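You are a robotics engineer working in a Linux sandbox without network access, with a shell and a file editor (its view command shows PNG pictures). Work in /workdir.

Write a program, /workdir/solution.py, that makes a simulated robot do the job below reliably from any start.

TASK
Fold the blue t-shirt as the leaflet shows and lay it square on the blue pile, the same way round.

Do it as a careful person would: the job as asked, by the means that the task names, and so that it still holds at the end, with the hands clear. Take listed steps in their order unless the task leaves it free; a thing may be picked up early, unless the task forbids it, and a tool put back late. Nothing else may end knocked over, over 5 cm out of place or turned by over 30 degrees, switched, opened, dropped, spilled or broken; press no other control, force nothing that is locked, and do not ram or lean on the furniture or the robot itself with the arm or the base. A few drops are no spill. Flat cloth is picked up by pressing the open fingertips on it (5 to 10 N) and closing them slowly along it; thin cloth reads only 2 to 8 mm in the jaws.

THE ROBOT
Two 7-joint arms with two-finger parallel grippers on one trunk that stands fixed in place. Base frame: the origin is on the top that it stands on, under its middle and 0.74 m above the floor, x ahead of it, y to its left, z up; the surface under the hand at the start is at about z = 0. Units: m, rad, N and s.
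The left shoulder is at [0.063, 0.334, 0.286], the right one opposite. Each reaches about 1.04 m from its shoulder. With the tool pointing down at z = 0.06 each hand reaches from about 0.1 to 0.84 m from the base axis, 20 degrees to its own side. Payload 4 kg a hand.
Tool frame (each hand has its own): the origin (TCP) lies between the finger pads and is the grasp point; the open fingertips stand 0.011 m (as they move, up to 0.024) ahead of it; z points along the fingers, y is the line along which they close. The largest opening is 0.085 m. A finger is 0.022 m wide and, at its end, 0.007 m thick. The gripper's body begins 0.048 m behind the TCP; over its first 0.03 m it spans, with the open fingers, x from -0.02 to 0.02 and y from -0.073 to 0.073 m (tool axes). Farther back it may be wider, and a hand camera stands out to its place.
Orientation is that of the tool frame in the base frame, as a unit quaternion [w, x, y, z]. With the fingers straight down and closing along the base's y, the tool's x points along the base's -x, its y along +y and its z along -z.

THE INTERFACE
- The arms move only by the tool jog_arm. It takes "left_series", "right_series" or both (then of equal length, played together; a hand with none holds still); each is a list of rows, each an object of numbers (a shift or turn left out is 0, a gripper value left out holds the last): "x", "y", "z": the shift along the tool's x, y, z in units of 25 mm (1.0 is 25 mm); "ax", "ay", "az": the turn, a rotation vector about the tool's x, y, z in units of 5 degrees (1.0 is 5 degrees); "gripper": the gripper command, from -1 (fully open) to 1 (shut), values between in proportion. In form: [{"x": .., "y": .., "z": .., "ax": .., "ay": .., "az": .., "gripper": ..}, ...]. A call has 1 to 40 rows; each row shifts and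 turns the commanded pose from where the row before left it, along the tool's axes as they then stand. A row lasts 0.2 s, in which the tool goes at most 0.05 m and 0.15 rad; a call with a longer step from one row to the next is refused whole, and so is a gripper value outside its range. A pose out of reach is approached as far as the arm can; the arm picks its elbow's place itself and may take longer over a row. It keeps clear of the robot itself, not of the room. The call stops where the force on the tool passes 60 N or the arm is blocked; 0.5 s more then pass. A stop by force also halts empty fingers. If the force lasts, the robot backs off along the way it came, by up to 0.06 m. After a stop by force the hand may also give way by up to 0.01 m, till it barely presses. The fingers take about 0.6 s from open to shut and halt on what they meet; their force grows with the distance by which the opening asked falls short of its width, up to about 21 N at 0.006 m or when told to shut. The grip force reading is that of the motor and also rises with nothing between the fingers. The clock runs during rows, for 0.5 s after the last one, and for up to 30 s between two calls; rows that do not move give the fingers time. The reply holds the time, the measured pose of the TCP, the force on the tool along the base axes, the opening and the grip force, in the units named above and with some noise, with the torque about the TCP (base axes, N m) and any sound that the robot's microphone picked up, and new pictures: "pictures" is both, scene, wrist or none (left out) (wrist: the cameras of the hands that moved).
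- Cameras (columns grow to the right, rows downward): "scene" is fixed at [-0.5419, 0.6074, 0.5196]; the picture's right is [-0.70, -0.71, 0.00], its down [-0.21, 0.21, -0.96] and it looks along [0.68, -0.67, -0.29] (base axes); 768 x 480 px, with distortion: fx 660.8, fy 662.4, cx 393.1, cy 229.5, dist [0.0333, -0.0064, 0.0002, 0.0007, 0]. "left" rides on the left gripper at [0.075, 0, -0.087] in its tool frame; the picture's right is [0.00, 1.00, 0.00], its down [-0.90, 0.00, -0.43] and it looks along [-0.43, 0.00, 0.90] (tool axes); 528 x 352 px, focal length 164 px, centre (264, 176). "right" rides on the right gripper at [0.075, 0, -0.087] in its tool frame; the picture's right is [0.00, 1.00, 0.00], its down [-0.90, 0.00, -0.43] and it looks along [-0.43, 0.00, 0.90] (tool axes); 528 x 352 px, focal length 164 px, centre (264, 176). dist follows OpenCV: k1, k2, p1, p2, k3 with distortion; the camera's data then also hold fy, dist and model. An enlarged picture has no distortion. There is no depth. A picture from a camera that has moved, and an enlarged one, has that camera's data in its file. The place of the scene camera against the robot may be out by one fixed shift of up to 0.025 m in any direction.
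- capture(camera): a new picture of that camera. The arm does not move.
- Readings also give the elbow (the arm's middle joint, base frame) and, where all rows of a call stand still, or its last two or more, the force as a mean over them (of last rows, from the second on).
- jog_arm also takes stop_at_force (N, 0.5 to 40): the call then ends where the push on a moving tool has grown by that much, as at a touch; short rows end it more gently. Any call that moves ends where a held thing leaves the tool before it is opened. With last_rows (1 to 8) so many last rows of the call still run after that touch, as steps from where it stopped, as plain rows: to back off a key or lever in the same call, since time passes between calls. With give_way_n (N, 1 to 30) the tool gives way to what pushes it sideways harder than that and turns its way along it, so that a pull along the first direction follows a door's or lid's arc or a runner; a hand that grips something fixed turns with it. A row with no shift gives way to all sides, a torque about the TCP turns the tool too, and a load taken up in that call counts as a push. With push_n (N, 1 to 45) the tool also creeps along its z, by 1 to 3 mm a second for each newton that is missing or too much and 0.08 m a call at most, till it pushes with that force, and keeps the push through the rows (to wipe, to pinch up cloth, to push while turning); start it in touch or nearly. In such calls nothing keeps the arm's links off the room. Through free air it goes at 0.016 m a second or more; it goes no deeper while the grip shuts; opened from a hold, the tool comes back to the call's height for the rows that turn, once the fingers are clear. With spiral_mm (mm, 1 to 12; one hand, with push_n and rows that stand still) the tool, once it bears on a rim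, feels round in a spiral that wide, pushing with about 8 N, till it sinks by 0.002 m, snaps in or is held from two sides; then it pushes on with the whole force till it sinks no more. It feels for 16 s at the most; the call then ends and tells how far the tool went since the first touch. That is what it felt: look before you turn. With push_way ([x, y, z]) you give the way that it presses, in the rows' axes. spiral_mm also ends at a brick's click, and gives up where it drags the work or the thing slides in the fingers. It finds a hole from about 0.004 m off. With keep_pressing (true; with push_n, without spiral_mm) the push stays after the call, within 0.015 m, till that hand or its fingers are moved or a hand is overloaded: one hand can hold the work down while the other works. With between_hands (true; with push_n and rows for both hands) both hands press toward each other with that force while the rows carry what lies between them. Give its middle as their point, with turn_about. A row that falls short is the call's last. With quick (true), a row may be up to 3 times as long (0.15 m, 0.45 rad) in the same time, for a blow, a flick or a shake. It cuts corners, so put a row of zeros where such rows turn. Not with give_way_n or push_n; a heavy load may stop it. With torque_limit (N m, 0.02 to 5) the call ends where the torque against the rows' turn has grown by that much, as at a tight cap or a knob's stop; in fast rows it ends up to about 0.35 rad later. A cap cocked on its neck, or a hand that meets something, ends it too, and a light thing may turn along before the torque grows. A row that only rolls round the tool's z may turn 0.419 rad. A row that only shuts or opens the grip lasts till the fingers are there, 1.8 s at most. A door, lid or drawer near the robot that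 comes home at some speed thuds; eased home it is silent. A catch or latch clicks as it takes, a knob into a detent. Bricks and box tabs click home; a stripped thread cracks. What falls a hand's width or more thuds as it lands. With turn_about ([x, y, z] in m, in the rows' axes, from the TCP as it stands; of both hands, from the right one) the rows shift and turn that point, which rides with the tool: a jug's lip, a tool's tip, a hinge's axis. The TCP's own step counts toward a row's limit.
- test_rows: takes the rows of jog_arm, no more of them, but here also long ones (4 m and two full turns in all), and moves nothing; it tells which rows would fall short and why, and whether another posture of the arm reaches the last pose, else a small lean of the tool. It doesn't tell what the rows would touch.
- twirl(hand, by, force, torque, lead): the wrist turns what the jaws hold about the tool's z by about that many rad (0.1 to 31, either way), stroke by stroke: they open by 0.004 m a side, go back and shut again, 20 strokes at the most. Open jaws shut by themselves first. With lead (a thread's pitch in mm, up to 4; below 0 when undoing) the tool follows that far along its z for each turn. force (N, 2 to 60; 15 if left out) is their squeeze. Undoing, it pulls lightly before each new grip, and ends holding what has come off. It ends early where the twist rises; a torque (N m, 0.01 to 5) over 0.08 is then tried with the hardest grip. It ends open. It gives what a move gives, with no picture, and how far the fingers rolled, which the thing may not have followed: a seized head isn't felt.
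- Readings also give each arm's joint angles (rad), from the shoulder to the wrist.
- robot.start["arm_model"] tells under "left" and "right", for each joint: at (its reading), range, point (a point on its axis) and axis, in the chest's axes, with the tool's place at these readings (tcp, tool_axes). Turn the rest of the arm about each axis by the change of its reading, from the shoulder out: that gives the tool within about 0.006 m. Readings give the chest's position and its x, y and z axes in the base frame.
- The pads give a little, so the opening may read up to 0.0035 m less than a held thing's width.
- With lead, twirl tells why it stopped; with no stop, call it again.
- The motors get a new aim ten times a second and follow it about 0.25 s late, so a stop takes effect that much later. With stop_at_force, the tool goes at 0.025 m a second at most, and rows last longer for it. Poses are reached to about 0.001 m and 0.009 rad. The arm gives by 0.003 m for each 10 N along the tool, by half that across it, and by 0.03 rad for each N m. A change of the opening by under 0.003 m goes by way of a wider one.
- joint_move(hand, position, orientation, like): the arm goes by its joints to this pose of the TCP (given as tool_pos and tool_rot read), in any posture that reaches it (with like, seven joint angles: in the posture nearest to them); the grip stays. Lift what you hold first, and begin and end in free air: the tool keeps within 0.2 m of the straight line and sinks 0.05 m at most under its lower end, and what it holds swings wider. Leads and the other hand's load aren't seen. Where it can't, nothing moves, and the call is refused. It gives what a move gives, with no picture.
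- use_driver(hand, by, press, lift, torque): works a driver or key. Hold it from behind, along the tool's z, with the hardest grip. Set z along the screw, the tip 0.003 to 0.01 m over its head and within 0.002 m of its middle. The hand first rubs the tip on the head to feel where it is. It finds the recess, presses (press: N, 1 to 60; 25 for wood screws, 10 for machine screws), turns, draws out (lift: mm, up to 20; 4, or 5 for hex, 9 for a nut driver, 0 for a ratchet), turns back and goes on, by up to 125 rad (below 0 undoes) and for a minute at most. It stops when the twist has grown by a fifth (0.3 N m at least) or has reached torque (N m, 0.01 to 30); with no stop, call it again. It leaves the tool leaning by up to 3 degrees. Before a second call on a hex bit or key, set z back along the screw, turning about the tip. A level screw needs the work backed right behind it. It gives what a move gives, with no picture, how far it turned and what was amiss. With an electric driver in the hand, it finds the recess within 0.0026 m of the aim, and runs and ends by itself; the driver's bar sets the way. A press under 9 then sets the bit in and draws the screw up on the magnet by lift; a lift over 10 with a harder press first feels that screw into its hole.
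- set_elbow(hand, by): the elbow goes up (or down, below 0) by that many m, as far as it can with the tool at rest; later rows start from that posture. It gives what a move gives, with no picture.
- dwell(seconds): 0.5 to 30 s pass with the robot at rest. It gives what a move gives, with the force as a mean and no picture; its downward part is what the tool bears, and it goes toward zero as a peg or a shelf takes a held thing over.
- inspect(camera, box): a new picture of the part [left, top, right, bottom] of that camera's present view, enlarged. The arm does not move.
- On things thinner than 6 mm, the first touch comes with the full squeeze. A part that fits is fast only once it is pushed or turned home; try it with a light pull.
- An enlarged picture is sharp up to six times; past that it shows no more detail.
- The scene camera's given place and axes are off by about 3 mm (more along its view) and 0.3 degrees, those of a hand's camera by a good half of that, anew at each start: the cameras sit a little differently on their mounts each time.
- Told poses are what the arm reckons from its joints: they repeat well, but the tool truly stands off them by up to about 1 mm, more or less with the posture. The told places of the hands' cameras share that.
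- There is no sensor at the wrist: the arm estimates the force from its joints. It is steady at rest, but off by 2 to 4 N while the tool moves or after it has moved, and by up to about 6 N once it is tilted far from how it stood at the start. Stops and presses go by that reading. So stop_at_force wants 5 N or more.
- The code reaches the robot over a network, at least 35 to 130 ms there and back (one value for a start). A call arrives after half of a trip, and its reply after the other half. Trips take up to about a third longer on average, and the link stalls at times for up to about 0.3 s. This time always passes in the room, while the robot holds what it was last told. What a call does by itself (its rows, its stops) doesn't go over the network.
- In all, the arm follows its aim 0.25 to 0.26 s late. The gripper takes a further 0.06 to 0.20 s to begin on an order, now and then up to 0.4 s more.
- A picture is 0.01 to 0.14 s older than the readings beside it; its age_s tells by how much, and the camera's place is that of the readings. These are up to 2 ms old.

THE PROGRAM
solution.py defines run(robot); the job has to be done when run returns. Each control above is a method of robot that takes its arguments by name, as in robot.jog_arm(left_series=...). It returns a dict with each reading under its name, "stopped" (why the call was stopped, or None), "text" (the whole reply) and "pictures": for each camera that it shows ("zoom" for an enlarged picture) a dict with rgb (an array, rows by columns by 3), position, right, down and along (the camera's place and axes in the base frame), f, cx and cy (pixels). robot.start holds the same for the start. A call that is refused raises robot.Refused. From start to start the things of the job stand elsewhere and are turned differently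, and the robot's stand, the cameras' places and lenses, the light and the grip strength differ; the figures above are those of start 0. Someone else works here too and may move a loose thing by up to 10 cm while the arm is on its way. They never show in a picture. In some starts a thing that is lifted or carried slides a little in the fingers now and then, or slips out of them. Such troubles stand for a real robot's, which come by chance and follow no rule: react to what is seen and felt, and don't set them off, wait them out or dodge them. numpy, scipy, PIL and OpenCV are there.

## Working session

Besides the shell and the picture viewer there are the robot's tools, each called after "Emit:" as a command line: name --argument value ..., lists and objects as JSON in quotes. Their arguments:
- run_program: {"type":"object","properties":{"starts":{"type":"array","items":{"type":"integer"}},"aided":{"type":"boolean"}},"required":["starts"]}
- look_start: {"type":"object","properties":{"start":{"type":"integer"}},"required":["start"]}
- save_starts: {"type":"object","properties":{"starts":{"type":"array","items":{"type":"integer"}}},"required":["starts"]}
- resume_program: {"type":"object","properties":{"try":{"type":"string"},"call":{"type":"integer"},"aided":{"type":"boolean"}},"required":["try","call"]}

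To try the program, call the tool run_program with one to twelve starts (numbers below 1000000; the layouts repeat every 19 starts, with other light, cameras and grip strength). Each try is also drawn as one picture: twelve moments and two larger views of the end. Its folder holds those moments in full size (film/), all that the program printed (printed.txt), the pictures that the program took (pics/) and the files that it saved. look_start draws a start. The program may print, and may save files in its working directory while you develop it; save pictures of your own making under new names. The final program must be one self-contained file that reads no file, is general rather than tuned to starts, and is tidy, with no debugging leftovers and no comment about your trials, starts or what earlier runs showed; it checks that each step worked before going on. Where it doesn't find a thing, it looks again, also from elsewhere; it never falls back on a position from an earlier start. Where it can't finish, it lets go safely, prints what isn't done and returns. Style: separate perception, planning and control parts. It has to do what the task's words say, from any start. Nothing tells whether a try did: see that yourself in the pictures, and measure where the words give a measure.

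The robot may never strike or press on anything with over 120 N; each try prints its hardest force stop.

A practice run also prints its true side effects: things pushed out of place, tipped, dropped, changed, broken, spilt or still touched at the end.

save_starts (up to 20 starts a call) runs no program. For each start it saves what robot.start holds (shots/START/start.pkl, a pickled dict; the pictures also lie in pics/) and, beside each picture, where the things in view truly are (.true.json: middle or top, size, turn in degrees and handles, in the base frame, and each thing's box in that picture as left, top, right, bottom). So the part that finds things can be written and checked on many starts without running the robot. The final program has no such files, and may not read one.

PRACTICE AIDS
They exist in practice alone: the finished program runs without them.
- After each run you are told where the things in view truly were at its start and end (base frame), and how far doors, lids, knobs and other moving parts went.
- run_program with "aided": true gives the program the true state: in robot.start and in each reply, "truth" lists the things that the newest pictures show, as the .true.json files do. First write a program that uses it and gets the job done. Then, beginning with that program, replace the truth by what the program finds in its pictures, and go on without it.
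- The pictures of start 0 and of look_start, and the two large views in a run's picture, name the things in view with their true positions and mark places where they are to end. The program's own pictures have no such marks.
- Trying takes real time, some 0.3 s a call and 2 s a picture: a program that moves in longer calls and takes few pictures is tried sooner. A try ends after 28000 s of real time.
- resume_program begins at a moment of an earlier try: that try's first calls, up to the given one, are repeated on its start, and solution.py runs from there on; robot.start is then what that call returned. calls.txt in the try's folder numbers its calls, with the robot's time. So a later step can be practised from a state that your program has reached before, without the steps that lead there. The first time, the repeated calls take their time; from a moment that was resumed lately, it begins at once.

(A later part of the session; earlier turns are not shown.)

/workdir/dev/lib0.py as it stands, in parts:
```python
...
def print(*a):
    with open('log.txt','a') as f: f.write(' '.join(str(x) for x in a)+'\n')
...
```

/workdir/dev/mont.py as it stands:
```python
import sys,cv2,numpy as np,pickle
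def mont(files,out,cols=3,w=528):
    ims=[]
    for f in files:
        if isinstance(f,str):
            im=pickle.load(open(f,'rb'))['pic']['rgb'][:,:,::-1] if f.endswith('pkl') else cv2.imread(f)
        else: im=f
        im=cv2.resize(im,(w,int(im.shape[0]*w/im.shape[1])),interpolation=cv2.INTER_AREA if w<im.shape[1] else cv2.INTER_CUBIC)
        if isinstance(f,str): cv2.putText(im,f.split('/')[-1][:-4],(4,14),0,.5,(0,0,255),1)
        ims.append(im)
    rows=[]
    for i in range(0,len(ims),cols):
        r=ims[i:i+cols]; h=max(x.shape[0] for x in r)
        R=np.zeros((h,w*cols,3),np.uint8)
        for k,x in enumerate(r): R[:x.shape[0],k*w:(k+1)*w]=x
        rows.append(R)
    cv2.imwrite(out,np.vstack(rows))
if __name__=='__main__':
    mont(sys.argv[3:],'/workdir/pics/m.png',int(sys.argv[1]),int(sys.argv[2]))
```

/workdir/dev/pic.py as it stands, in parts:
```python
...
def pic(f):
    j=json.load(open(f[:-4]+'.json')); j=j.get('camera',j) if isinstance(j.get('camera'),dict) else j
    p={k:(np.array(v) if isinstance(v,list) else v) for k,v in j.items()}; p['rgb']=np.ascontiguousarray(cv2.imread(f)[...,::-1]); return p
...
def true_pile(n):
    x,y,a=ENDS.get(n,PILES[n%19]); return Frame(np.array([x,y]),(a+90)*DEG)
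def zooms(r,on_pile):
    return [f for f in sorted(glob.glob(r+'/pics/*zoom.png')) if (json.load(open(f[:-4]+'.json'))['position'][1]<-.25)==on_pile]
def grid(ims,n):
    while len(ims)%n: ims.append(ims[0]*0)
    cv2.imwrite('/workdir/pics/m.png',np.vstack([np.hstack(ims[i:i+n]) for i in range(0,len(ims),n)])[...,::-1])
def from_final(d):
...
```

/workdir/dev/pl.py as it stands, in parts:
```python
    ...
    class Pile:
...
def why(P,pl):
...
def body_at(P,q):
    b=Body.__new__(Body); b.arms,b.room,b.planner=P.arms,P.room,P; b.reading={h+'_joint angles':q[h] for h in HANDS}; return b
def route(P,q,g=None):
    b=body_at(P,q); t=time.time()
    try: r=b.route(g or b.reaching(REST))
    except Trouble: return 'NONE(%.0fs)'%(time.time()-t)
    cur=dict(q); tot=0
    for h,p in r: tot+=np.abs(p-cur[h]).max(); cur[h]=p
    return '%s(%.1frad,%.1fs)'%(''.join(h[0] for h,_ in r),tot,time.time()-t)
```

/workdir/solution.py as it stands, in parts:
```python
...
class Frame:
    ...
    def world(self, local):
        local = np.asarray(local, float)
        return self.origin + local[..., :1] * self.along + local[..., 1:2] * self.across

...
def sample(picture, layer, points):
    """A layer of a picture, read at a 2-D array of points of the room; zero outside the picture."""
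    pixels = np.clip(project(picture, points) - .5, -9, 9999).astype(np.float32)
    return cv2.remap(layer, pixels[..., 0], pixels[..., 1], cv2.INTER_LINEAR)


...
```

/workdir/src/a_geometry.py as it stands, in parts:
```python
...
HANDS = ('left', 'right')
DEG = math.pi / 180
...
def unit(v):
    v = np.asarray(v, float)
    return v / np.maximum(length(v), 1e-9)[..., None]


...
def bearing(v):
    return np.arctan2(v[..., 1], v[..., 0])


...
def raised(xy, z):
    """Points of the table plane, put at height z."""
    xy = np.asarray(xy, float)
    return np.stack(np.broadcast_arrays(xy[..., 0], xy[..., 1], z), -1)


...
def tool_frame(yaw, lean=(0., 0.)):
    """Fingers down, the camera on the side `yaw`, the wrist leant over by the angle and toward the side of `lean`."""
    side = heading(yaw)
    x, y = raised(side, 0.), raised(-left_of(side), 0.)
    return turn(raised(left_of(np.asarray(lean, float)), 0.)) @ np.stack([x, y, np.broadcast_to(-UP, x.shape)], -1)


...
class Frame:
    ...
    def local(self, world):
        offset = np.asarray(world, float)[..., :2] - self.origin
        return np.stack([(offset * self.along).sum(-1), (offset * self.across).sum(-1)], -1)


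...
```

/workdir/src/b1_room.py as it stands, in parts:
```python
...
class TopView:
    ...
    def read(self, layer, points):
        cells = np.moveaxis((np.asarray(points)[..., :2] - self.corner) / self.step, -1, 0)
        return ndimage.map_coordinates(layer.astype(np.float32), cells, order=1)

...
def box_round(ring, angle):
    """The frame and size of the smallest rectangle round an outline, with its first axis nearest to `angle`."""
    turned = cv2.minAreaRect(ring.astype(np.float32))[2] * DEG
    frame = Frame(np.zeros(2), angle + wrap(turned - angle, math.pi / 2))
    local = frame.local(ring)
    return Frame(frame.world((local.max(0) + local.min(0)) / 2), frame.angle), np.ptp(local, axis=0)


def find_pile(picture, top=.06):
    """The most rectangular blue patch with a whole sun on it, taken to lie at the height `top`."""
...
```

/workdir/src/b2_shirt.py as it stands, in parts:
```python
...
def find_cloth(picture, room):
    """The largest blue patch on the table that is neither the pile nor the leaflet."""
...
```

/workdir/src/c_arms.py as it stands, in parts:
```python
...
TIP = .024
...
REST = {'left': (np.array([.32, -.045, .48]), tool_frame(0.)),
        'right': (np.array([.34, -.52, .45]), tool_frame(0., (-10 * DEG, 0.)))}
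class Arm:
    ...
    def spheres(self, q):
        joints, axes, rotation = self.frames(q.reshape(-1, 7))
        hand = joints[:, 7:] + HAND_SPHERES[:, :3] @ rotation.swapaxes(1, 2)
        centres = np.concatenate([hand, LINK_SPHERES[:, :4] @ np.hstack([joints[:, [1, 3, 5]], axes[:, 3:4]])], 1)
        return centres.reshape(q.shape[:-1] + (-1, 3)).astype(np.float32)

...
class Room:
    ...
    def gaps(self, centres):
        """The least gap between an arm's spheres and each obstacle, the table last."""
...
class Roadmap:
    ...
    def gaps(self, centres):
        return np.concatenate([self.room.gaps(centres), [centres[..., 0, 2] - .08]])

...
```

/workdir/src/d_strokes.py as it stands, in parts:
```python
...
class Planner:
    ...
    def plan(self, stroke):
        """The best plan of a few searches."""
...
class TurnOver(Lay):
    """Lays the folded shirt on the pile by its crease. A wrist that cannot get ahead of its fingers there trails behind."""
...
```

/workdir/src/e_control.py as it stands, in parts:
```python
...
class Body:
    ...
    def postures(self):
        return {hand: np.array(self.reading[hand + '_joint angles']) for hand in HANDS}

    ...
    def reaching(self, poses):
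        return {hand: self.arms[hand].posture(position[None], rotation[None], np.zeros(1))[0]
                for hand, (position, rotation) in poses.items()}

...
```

View /workdir/pics/m.png

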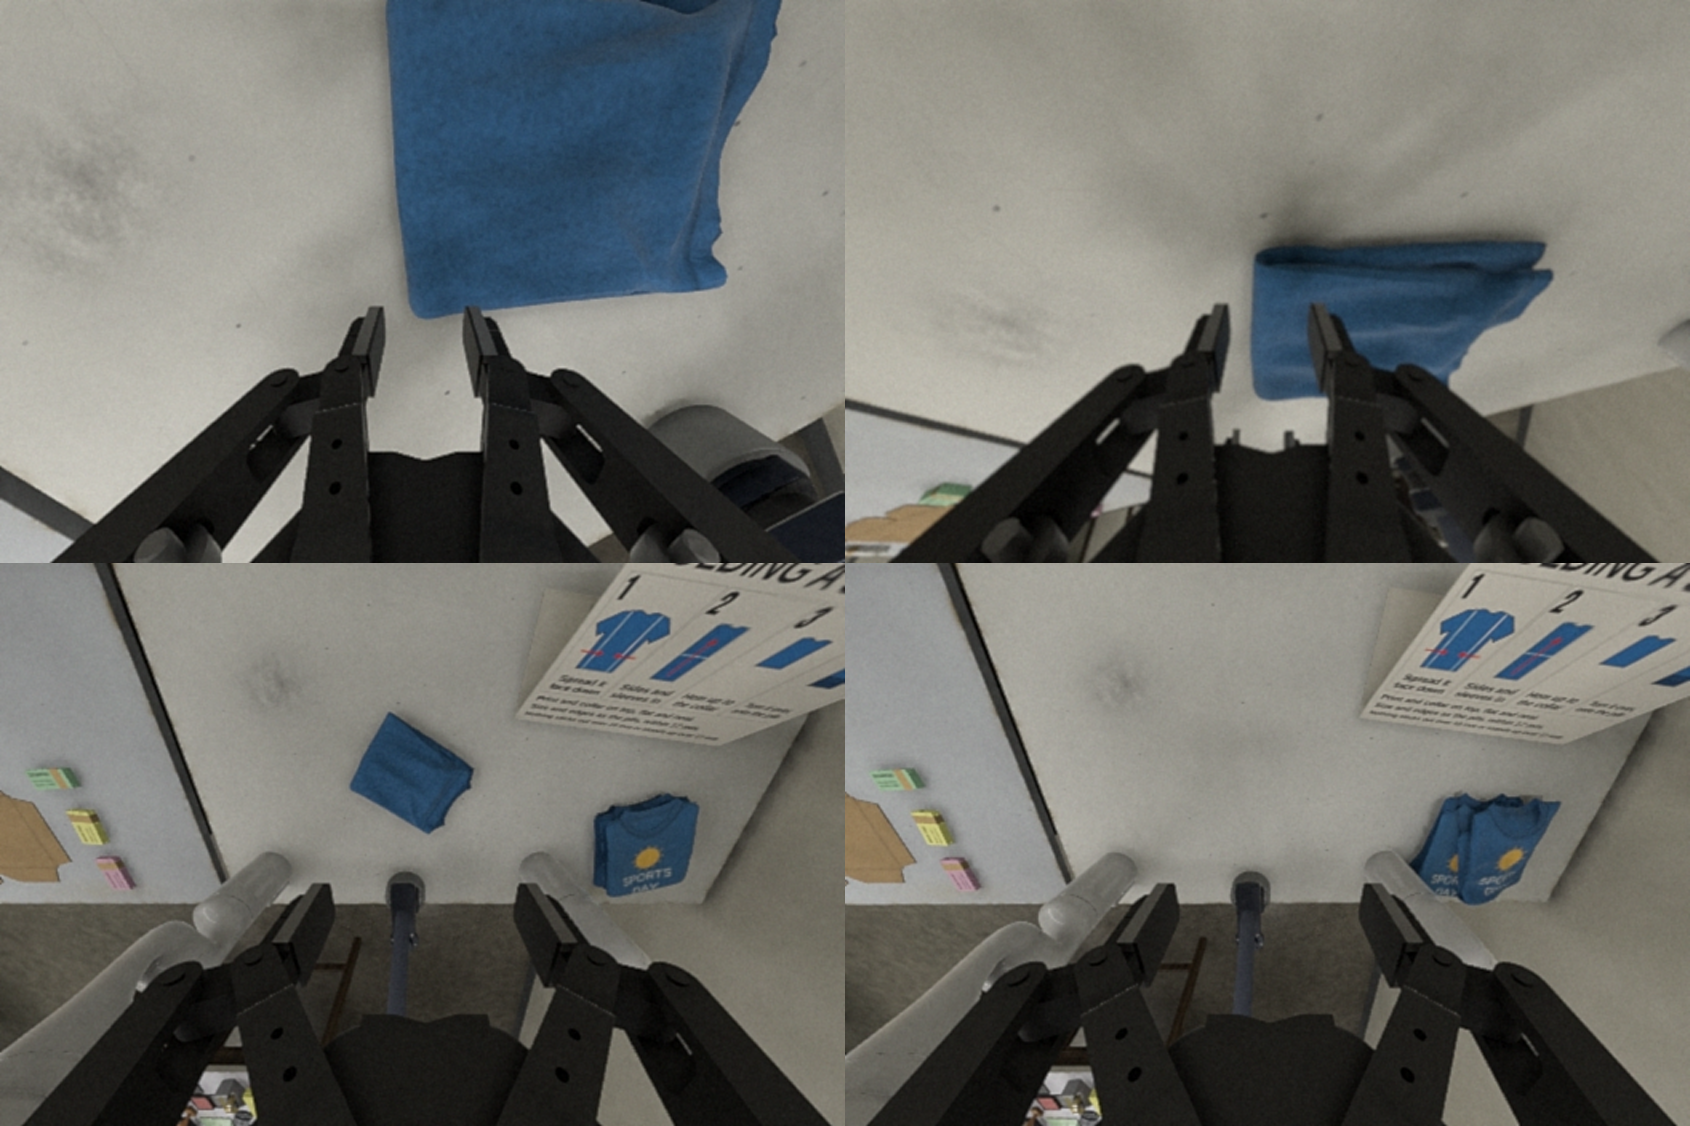

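```bash
cd /workdir && cat > dev/t49.py <<'E'
exec(open('/workdir/dev/pl.py').read()); exec(open('/workdir/dev/pic.py').read())
d='041_start311'; P,place=from_final(d); g=lambda k:pic('runs/%s/pics/%03d_zoom.png'%(d,int(k)))
pile=P.room.pile=find_pile(g(279),.0572); print('place',place.angle/DEG,'pile',pile.frame.origin,pile.frame.angle/DEG,pile.size,'walls',P.room.walls)
c=find_cloth(g(276),P.room); packet=Pile(*box_round(c.outline,236*DEG),0.); print('packet',packet.size,packet.frame.angle/DEG)
pl=P.plan(TurnOver(packet,pile,c.edge)); print('%.0f'%pl.price,pl.mode,pl.settings,why(P,pl))
for h,n in(('left','284'),('right','285')):
    p,R=pl.poses[h][1]; q=pic('runs/%s/pics/%s_%s.png'%(d,n,h)); print(h,'cam plan',p-.055*R[:,2]+R@(.075,0,-.087),R@(-.43,0,.9),'true',q['position'],q['along'])
for i in range(len(pl.poses['left'])):
    print(i,*['%s %s z%.3f q%s'%(h[0],pile.frame.local(pl.poses[h][i][0]+TIP*pl.poses[h][i][1][:,2]),(pl.poses[h][i][0]+TIP*pl.poses[h][i][1][:,2])[2],pl.postures[h][i].round(1)) for h in HANDS])
b=body_at(P,{h:np.zeros(7) for h in HANDS}); m=pile.frame.origin; o=unit(m-P.arms['right'].shoulder[:2])
q=b.reaching(dict(REST,right=(raised(m-.06*o,.33),tool_frame(bearing(o))))); print('over',q)
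def show(q,goal):
    cur=dict(q)
    for h,p in body_at(P,q).route(goal):
        L=np.linspace(cur[h],p,40); S=P.arms[h].spheres(L); gp=P.room.gaps(S)
        print(h,p.round(2),'move',(p-cur[h]).round(1),'pile gap %.3f'%gp[-2].min(),'tcp zmin %.3f'%S[:,0,2].min()); cur[h]=p
show(q,{h:pl.postures[h][0] for h in HANDS}); print('after'); show({h:pl.postures[h][-1] for h in HANDS},q)
E
time python dev/t49.py
```

```text
place 236.0735740661621 pile [ 0.13 -0.54] 16.073570251464844 [0.213 0.177] walls [(array([1.   , 0.006]), np.float64(0.6423173226465569)), (array([ 0.006, -1.   ]), np.float64(0.784253760850933))]
packet [0.225 0.178] 238.22726821899414
21 [0 1 1] [-0.001  0.    -0.717 -1.     0.004 -0.002  0.031 -0.841  0.605] l:trunk18@22 l:q4 0.08@1 l:far0.983@20 r:wall120@22 arms19@1
left cam plan [0.31  0.058 0.181] [-0.237  0.1   -0.964] true [0.321 0.074 0.179] [-0.234  0.107 -0.966]
right cam plan [ 0.479 -0.046  0.145] [-0.585  0.298 -0.751] true [ 0.49  -0.03   0.144] [-0.588  0.298 -0.752]
0 l [0.296 0.573] z0.117 q[ 1.   0.1  0.1  2.4 -0.1  0.4 -0.1] r [0.412 0.439] z0.116 q[ 0.5  0.7 -0.1  1.5 -0.2  1.1 -1.1]
1 l [0.304 0.551] z0.004 q[ 0.8  0.6 -0.1  2.5 -0.3 -0.1  0. ] r [0.386 0.457] z0.005 q[ 0.6  0.8 -0.1  1.6 -0.2  0.8 -1.1]
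2 l [0.304 0.552] z0.073 q[ 1.2  0.3  0.3  2.4 -0.3  0.2 -0. ] r [0.386 0.457] z0.073 q[ 0.6  0.6 -0.1  1.7 -0.2  0.8 -1.1]
3 l [0.303 0.552] z0.142 q[ 1.8  0.1  0.8  2.4  0.1  0.4 -0.5] r [0.387 0.456] z0.141 q[ 0.6  0.5 -0.1  1.8 -0.2  0.9 -1.2]
4 l [0.303 0.552] z0.211 q[ 2.1 -0.1  0.8  2.3  0.5  0.8 -0.9] r [0.387 0.456] z0.209 q[ 0.6  0.3 -0.1  1.8 -0.1  0.9 -1.2]
5 l [0.286 0.492] z0.280 q[ 2.1 -0.1  0.8  2.   0.5  1.  -0.8] r [0.362 0.388] z0.276 q[ 0.5  0.1 -0.1  1.9 -0.1  1.  -1.2]
6 l [0.27  0.431] z0.280 q[ 2.1  0.1  0.9  1.9  0.3  0.9 -0.6] r [0.336 0.321] z0.276 q[ 0.4 -0.   0.   2.  -0.2  1.  -1.1]
7 l [0.253 0.37 ] z0.280 q[ 2.   0.2  0.8  1.8  0.1  0.9 -0.4] r [0.309 0.254] z0.276 q[ 0.3 -0.1  0.1  2.1 -0.2  1.  -1. ]
8 l [0.237 0.309] z0.280 q[ 1.9  0.4  0.7  1.6 -0.   0.9 -0.2] r [0.282 0.189] z0.276 q[ 0.3 -0.2  0.3  2.1 -0.2  1.  -0.8]
9 l [0.219 0.248] z0.280 q[ 1.8  0.5  0.7  1.4 -0.1  0.9 -0.1] r [0.254 0.124] z0.276 q[ 0.2 -0.2  0.4  2.1 -0.2  1.1 -0.7]
10 l [0.202 0.187] z0.280 q[ 1.7  0.6  0.6  1.2 -0.2  1.   0. ] r [0.225 0.06 ] z0.276 q[ 0.1 -0.2  0.6  2.1 -0.2  1.1 -0.5]
11 l [0.184 0.126] z0.280 q[ 1.6  0.8  0.5  0.9 -0.3  1.1  0.1] r [ 0.196 -0.003] z0.276 q[ 0.  -0.1  0.8  2.  -0.2  1.1 -0.3]
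12 l [0.166 0.064] z0.280 q[ 1.5  1.   0.5  0.4 -0.3  1.4  0.1] r [ 0.166 -0.065] z0.276 q[-0.1  0.   1.   1.9 -0.3  1.2 -0.1]
13 l [0.166 0.064] z0.280 q[ 1.4  1.   0.5  0.4 -0.3  1.4  0.1] r [ 0.166 -0.065] z0.276 q[-0.1  0.   1.   1.9 -0.3  1.2 -0.1]
14 l [0.155 0.064] z0.224 q[ 1.4  1.   0.4  0.6 -0.4  1.2  0.2] r [ 0.151 -0.065] z0.216 q[-0.2  0.1  1.1  2.1 -0.5  1.1  0.2]
15 l [0.092 0.064] z0.208 q[ 1.4  1.   0.3  0.5 -0.5  1.3  0.2] r [ 0.085 -0.065] z0.196 q[-0.4  0.2  1.1  2.2 -0.6  1.1  0.6]
16 l [0.061 0.064] z0.192 q[ 1.4  1.1  0.3  0.5 -0.6  1.3  0.2] r [ 0.05  -0.065] z0.176 q[-0.6  0.3  1.1  2.2 -0.7  1.2  0.9]
17 l [0.031 0.064] z0.176 q[ 1.3  1.1  0.2  0.5 -0.7  1.3  0.3] r [ 0.016 -0.065] z0.155 q[-0.9  0.4  1.1  2.2 -0.8  1.2  1.1]
18 l [0.002 0.064] z0.142 q[ 1.3  1.2  0.1  0.5 -0.7  1.2  0.3] r [-0.016 -0.065] z0.117 q[-1.1  0.6  1.   2.2 -0.8  1.2  1.4]
19 l [-0.032  0.064] z0.114 q[ 1.3  1.3  0.   0.5 -0.8  1.2  0.4] r [-0.054 -0.065] z0.085 q[-1.3  0.7  0.9  2.2 -0.9  1.3  1.6]
20 l [-0.069  0.063] z0.102 q[ 1.3  1.4 -0.1  0.4 -0.9  1.3  0.4] r [-0.094 -0.064] z0.070 q[-1.5  0.8  0.9  2.1 -0.9  1.4  1.7]
21 l [-0.058  0.071] z0.126 q[ 1.2  1.3 -0.1  0.5 -0.9  1.3  0.5] r [-0.137 -0.063] z0.102 q[-1.5  0.8  0.9  1.9 -0.8  1.5  1.6]
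22 l [-0.011  0.084] z0.172 q[ 1.2  1.2 -0.1  0.5 -0.9  1.3  0.5] r [-0.171 -0.061] z0.162 q[-1.6  0.7  1.   1.8 -0.7  1.6  1.6]
over {'left': array([ 0.962,  0.4  ,  0.001,  0.792, -0.   ,  1.95 , -0.962]), 'right': array([-1.246, -0.367,  0.004,  2.062,  0.001,  1.446,  0.004])}
left [ 0.96  0.14  0.12  2.39 -0.1   0.41 -0.13] move [-0.  -0.3  0.1  1.6 -0.1 -1.5  0.8] pile gap 0.438 tcp zmin 0.135
right [ 0.53  0.61 -0.12  1.38 -0.16  1.32 -1.14] move [ 1.8  1.  -0.1 -0.7 -0.2 -0.1 -1.1] pile gap 0.265 tcp zmin 0.204
right [ 0.53  0.69 -0.12  1.48 -0.16  1.15 -1.1 ] move [-0.   0.1 -0.   0.1 -0.  -0.2  0. ] pile gap 0.325 tcp zmin 0.134
after
right [-1.25 -0.37  0.    2.06  0.    1.45  0.  ] move [ 0.3 -1.1 -1.   0.3  0.7 -0.2 -1.6] pile gap 0.136 tcp zmin 0.177
left [ 0.96  0.4   0.    0.79 -0.    1.95 -0.96] move [-0.2 -0.8  0.1  0.3  0.9  0.6 -1.4] pile gap 0.107 tcp zmin 0.184
real	0m29.343s
user	0m29.023s
sys	0m0.623s
```

```bash
cd /workdir && cat > dev/t50.py <<'E'
exec(open('/workdir/dev/pl.py').read()); exec(open('/workdir/dev/pic.py').read())
ims=[];px=600
for n in (305,308,309,310,312,314):
    p=pic(zooms('runs/041_start%d'%n,True)[-1]); F=true_pile(n); g=np.linspace(.15,-.15,px)
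    im=np.ascontiguousarray(sample(p,p['rgb'],raised(F.world(np.stack(np.meshgrid(g,g,indexing='ij'),-1)),.072)))
    im=cv2.convertScaleAbs(im,alpha=1.4); cv2.line(im,(10,40),(40,40),(255,0,0),4); cv2.putText(im,'%d  bar = 15 mm, 2 px/mm'%n,(3,18),0,.55,(255,0,0),1); ims.append(im)
grid(ims,3)
E
python dev/t50.py; cmp solution.py runs/041_start304/solution.py && echo same
```

```text
same
```

View /workdir/pics/m.png

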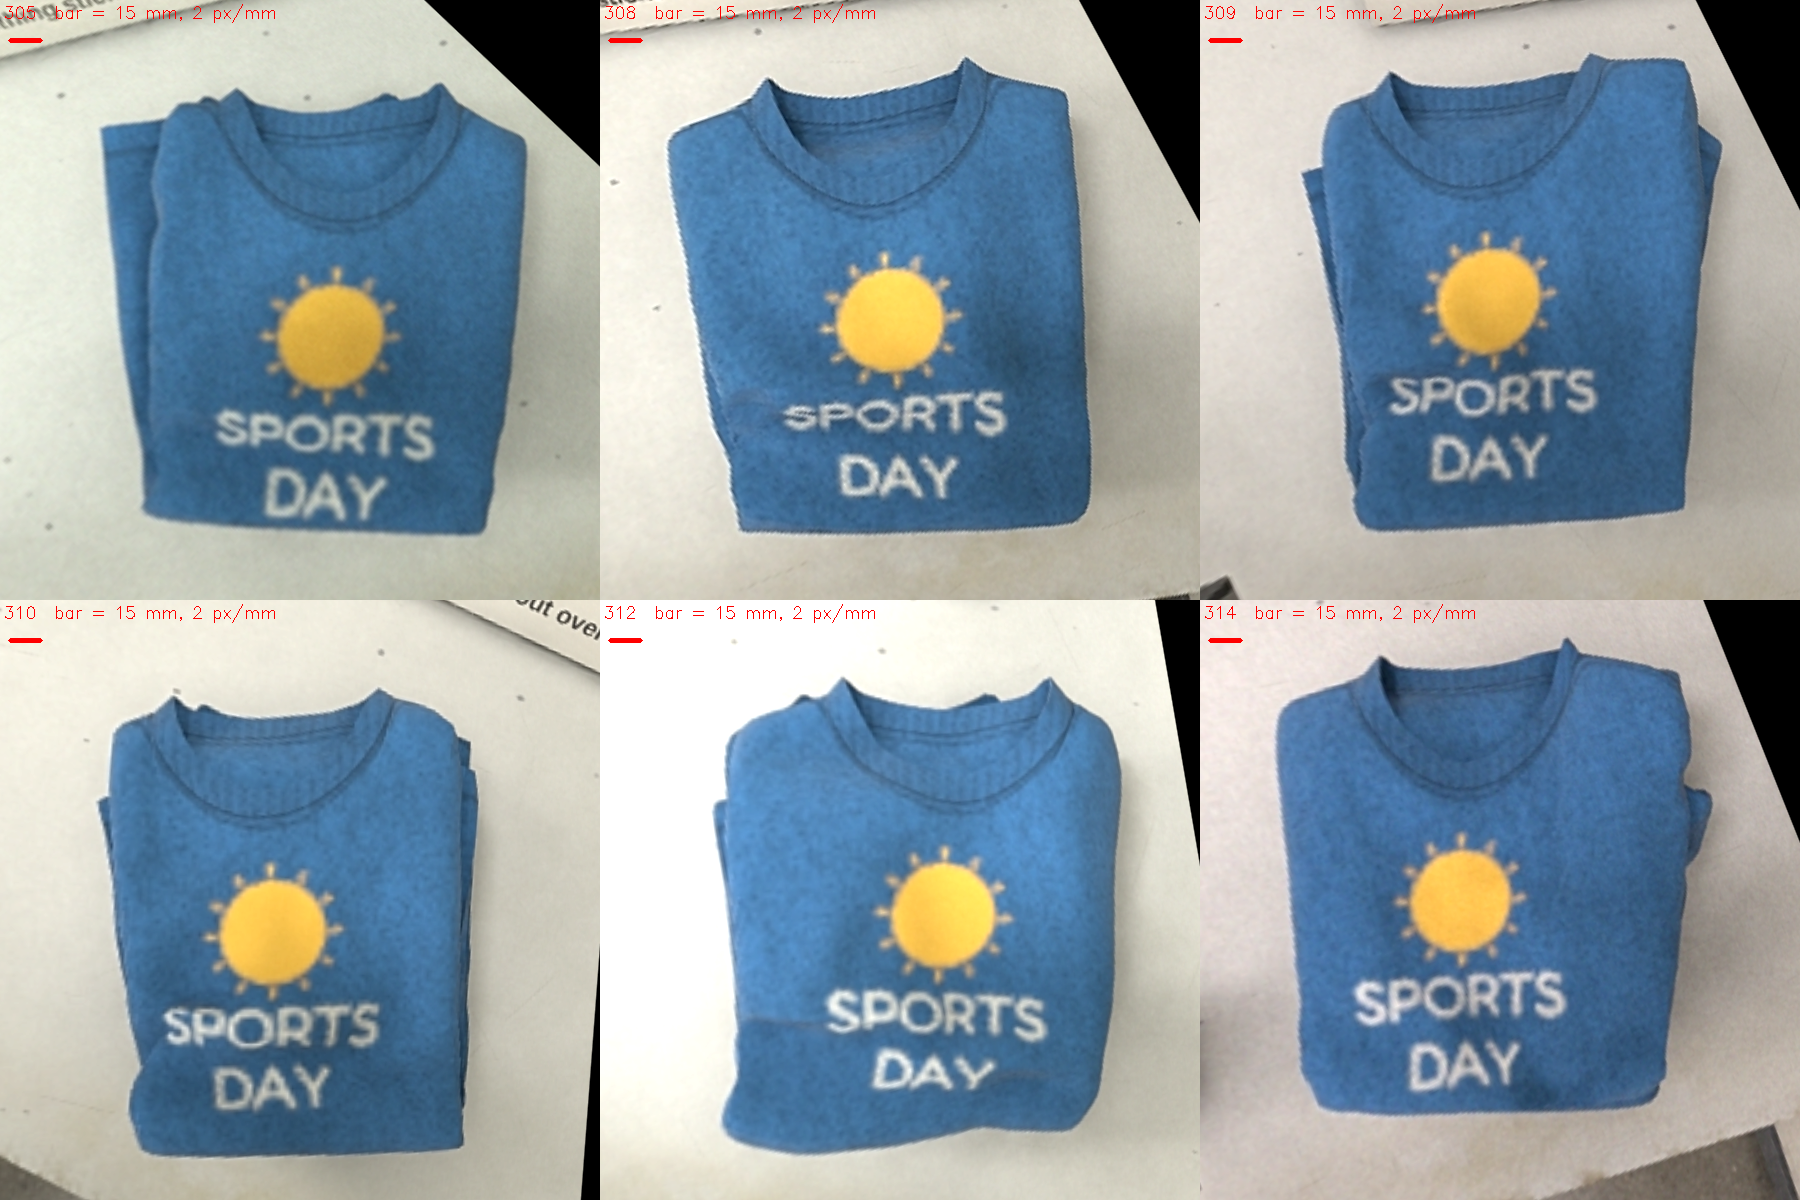

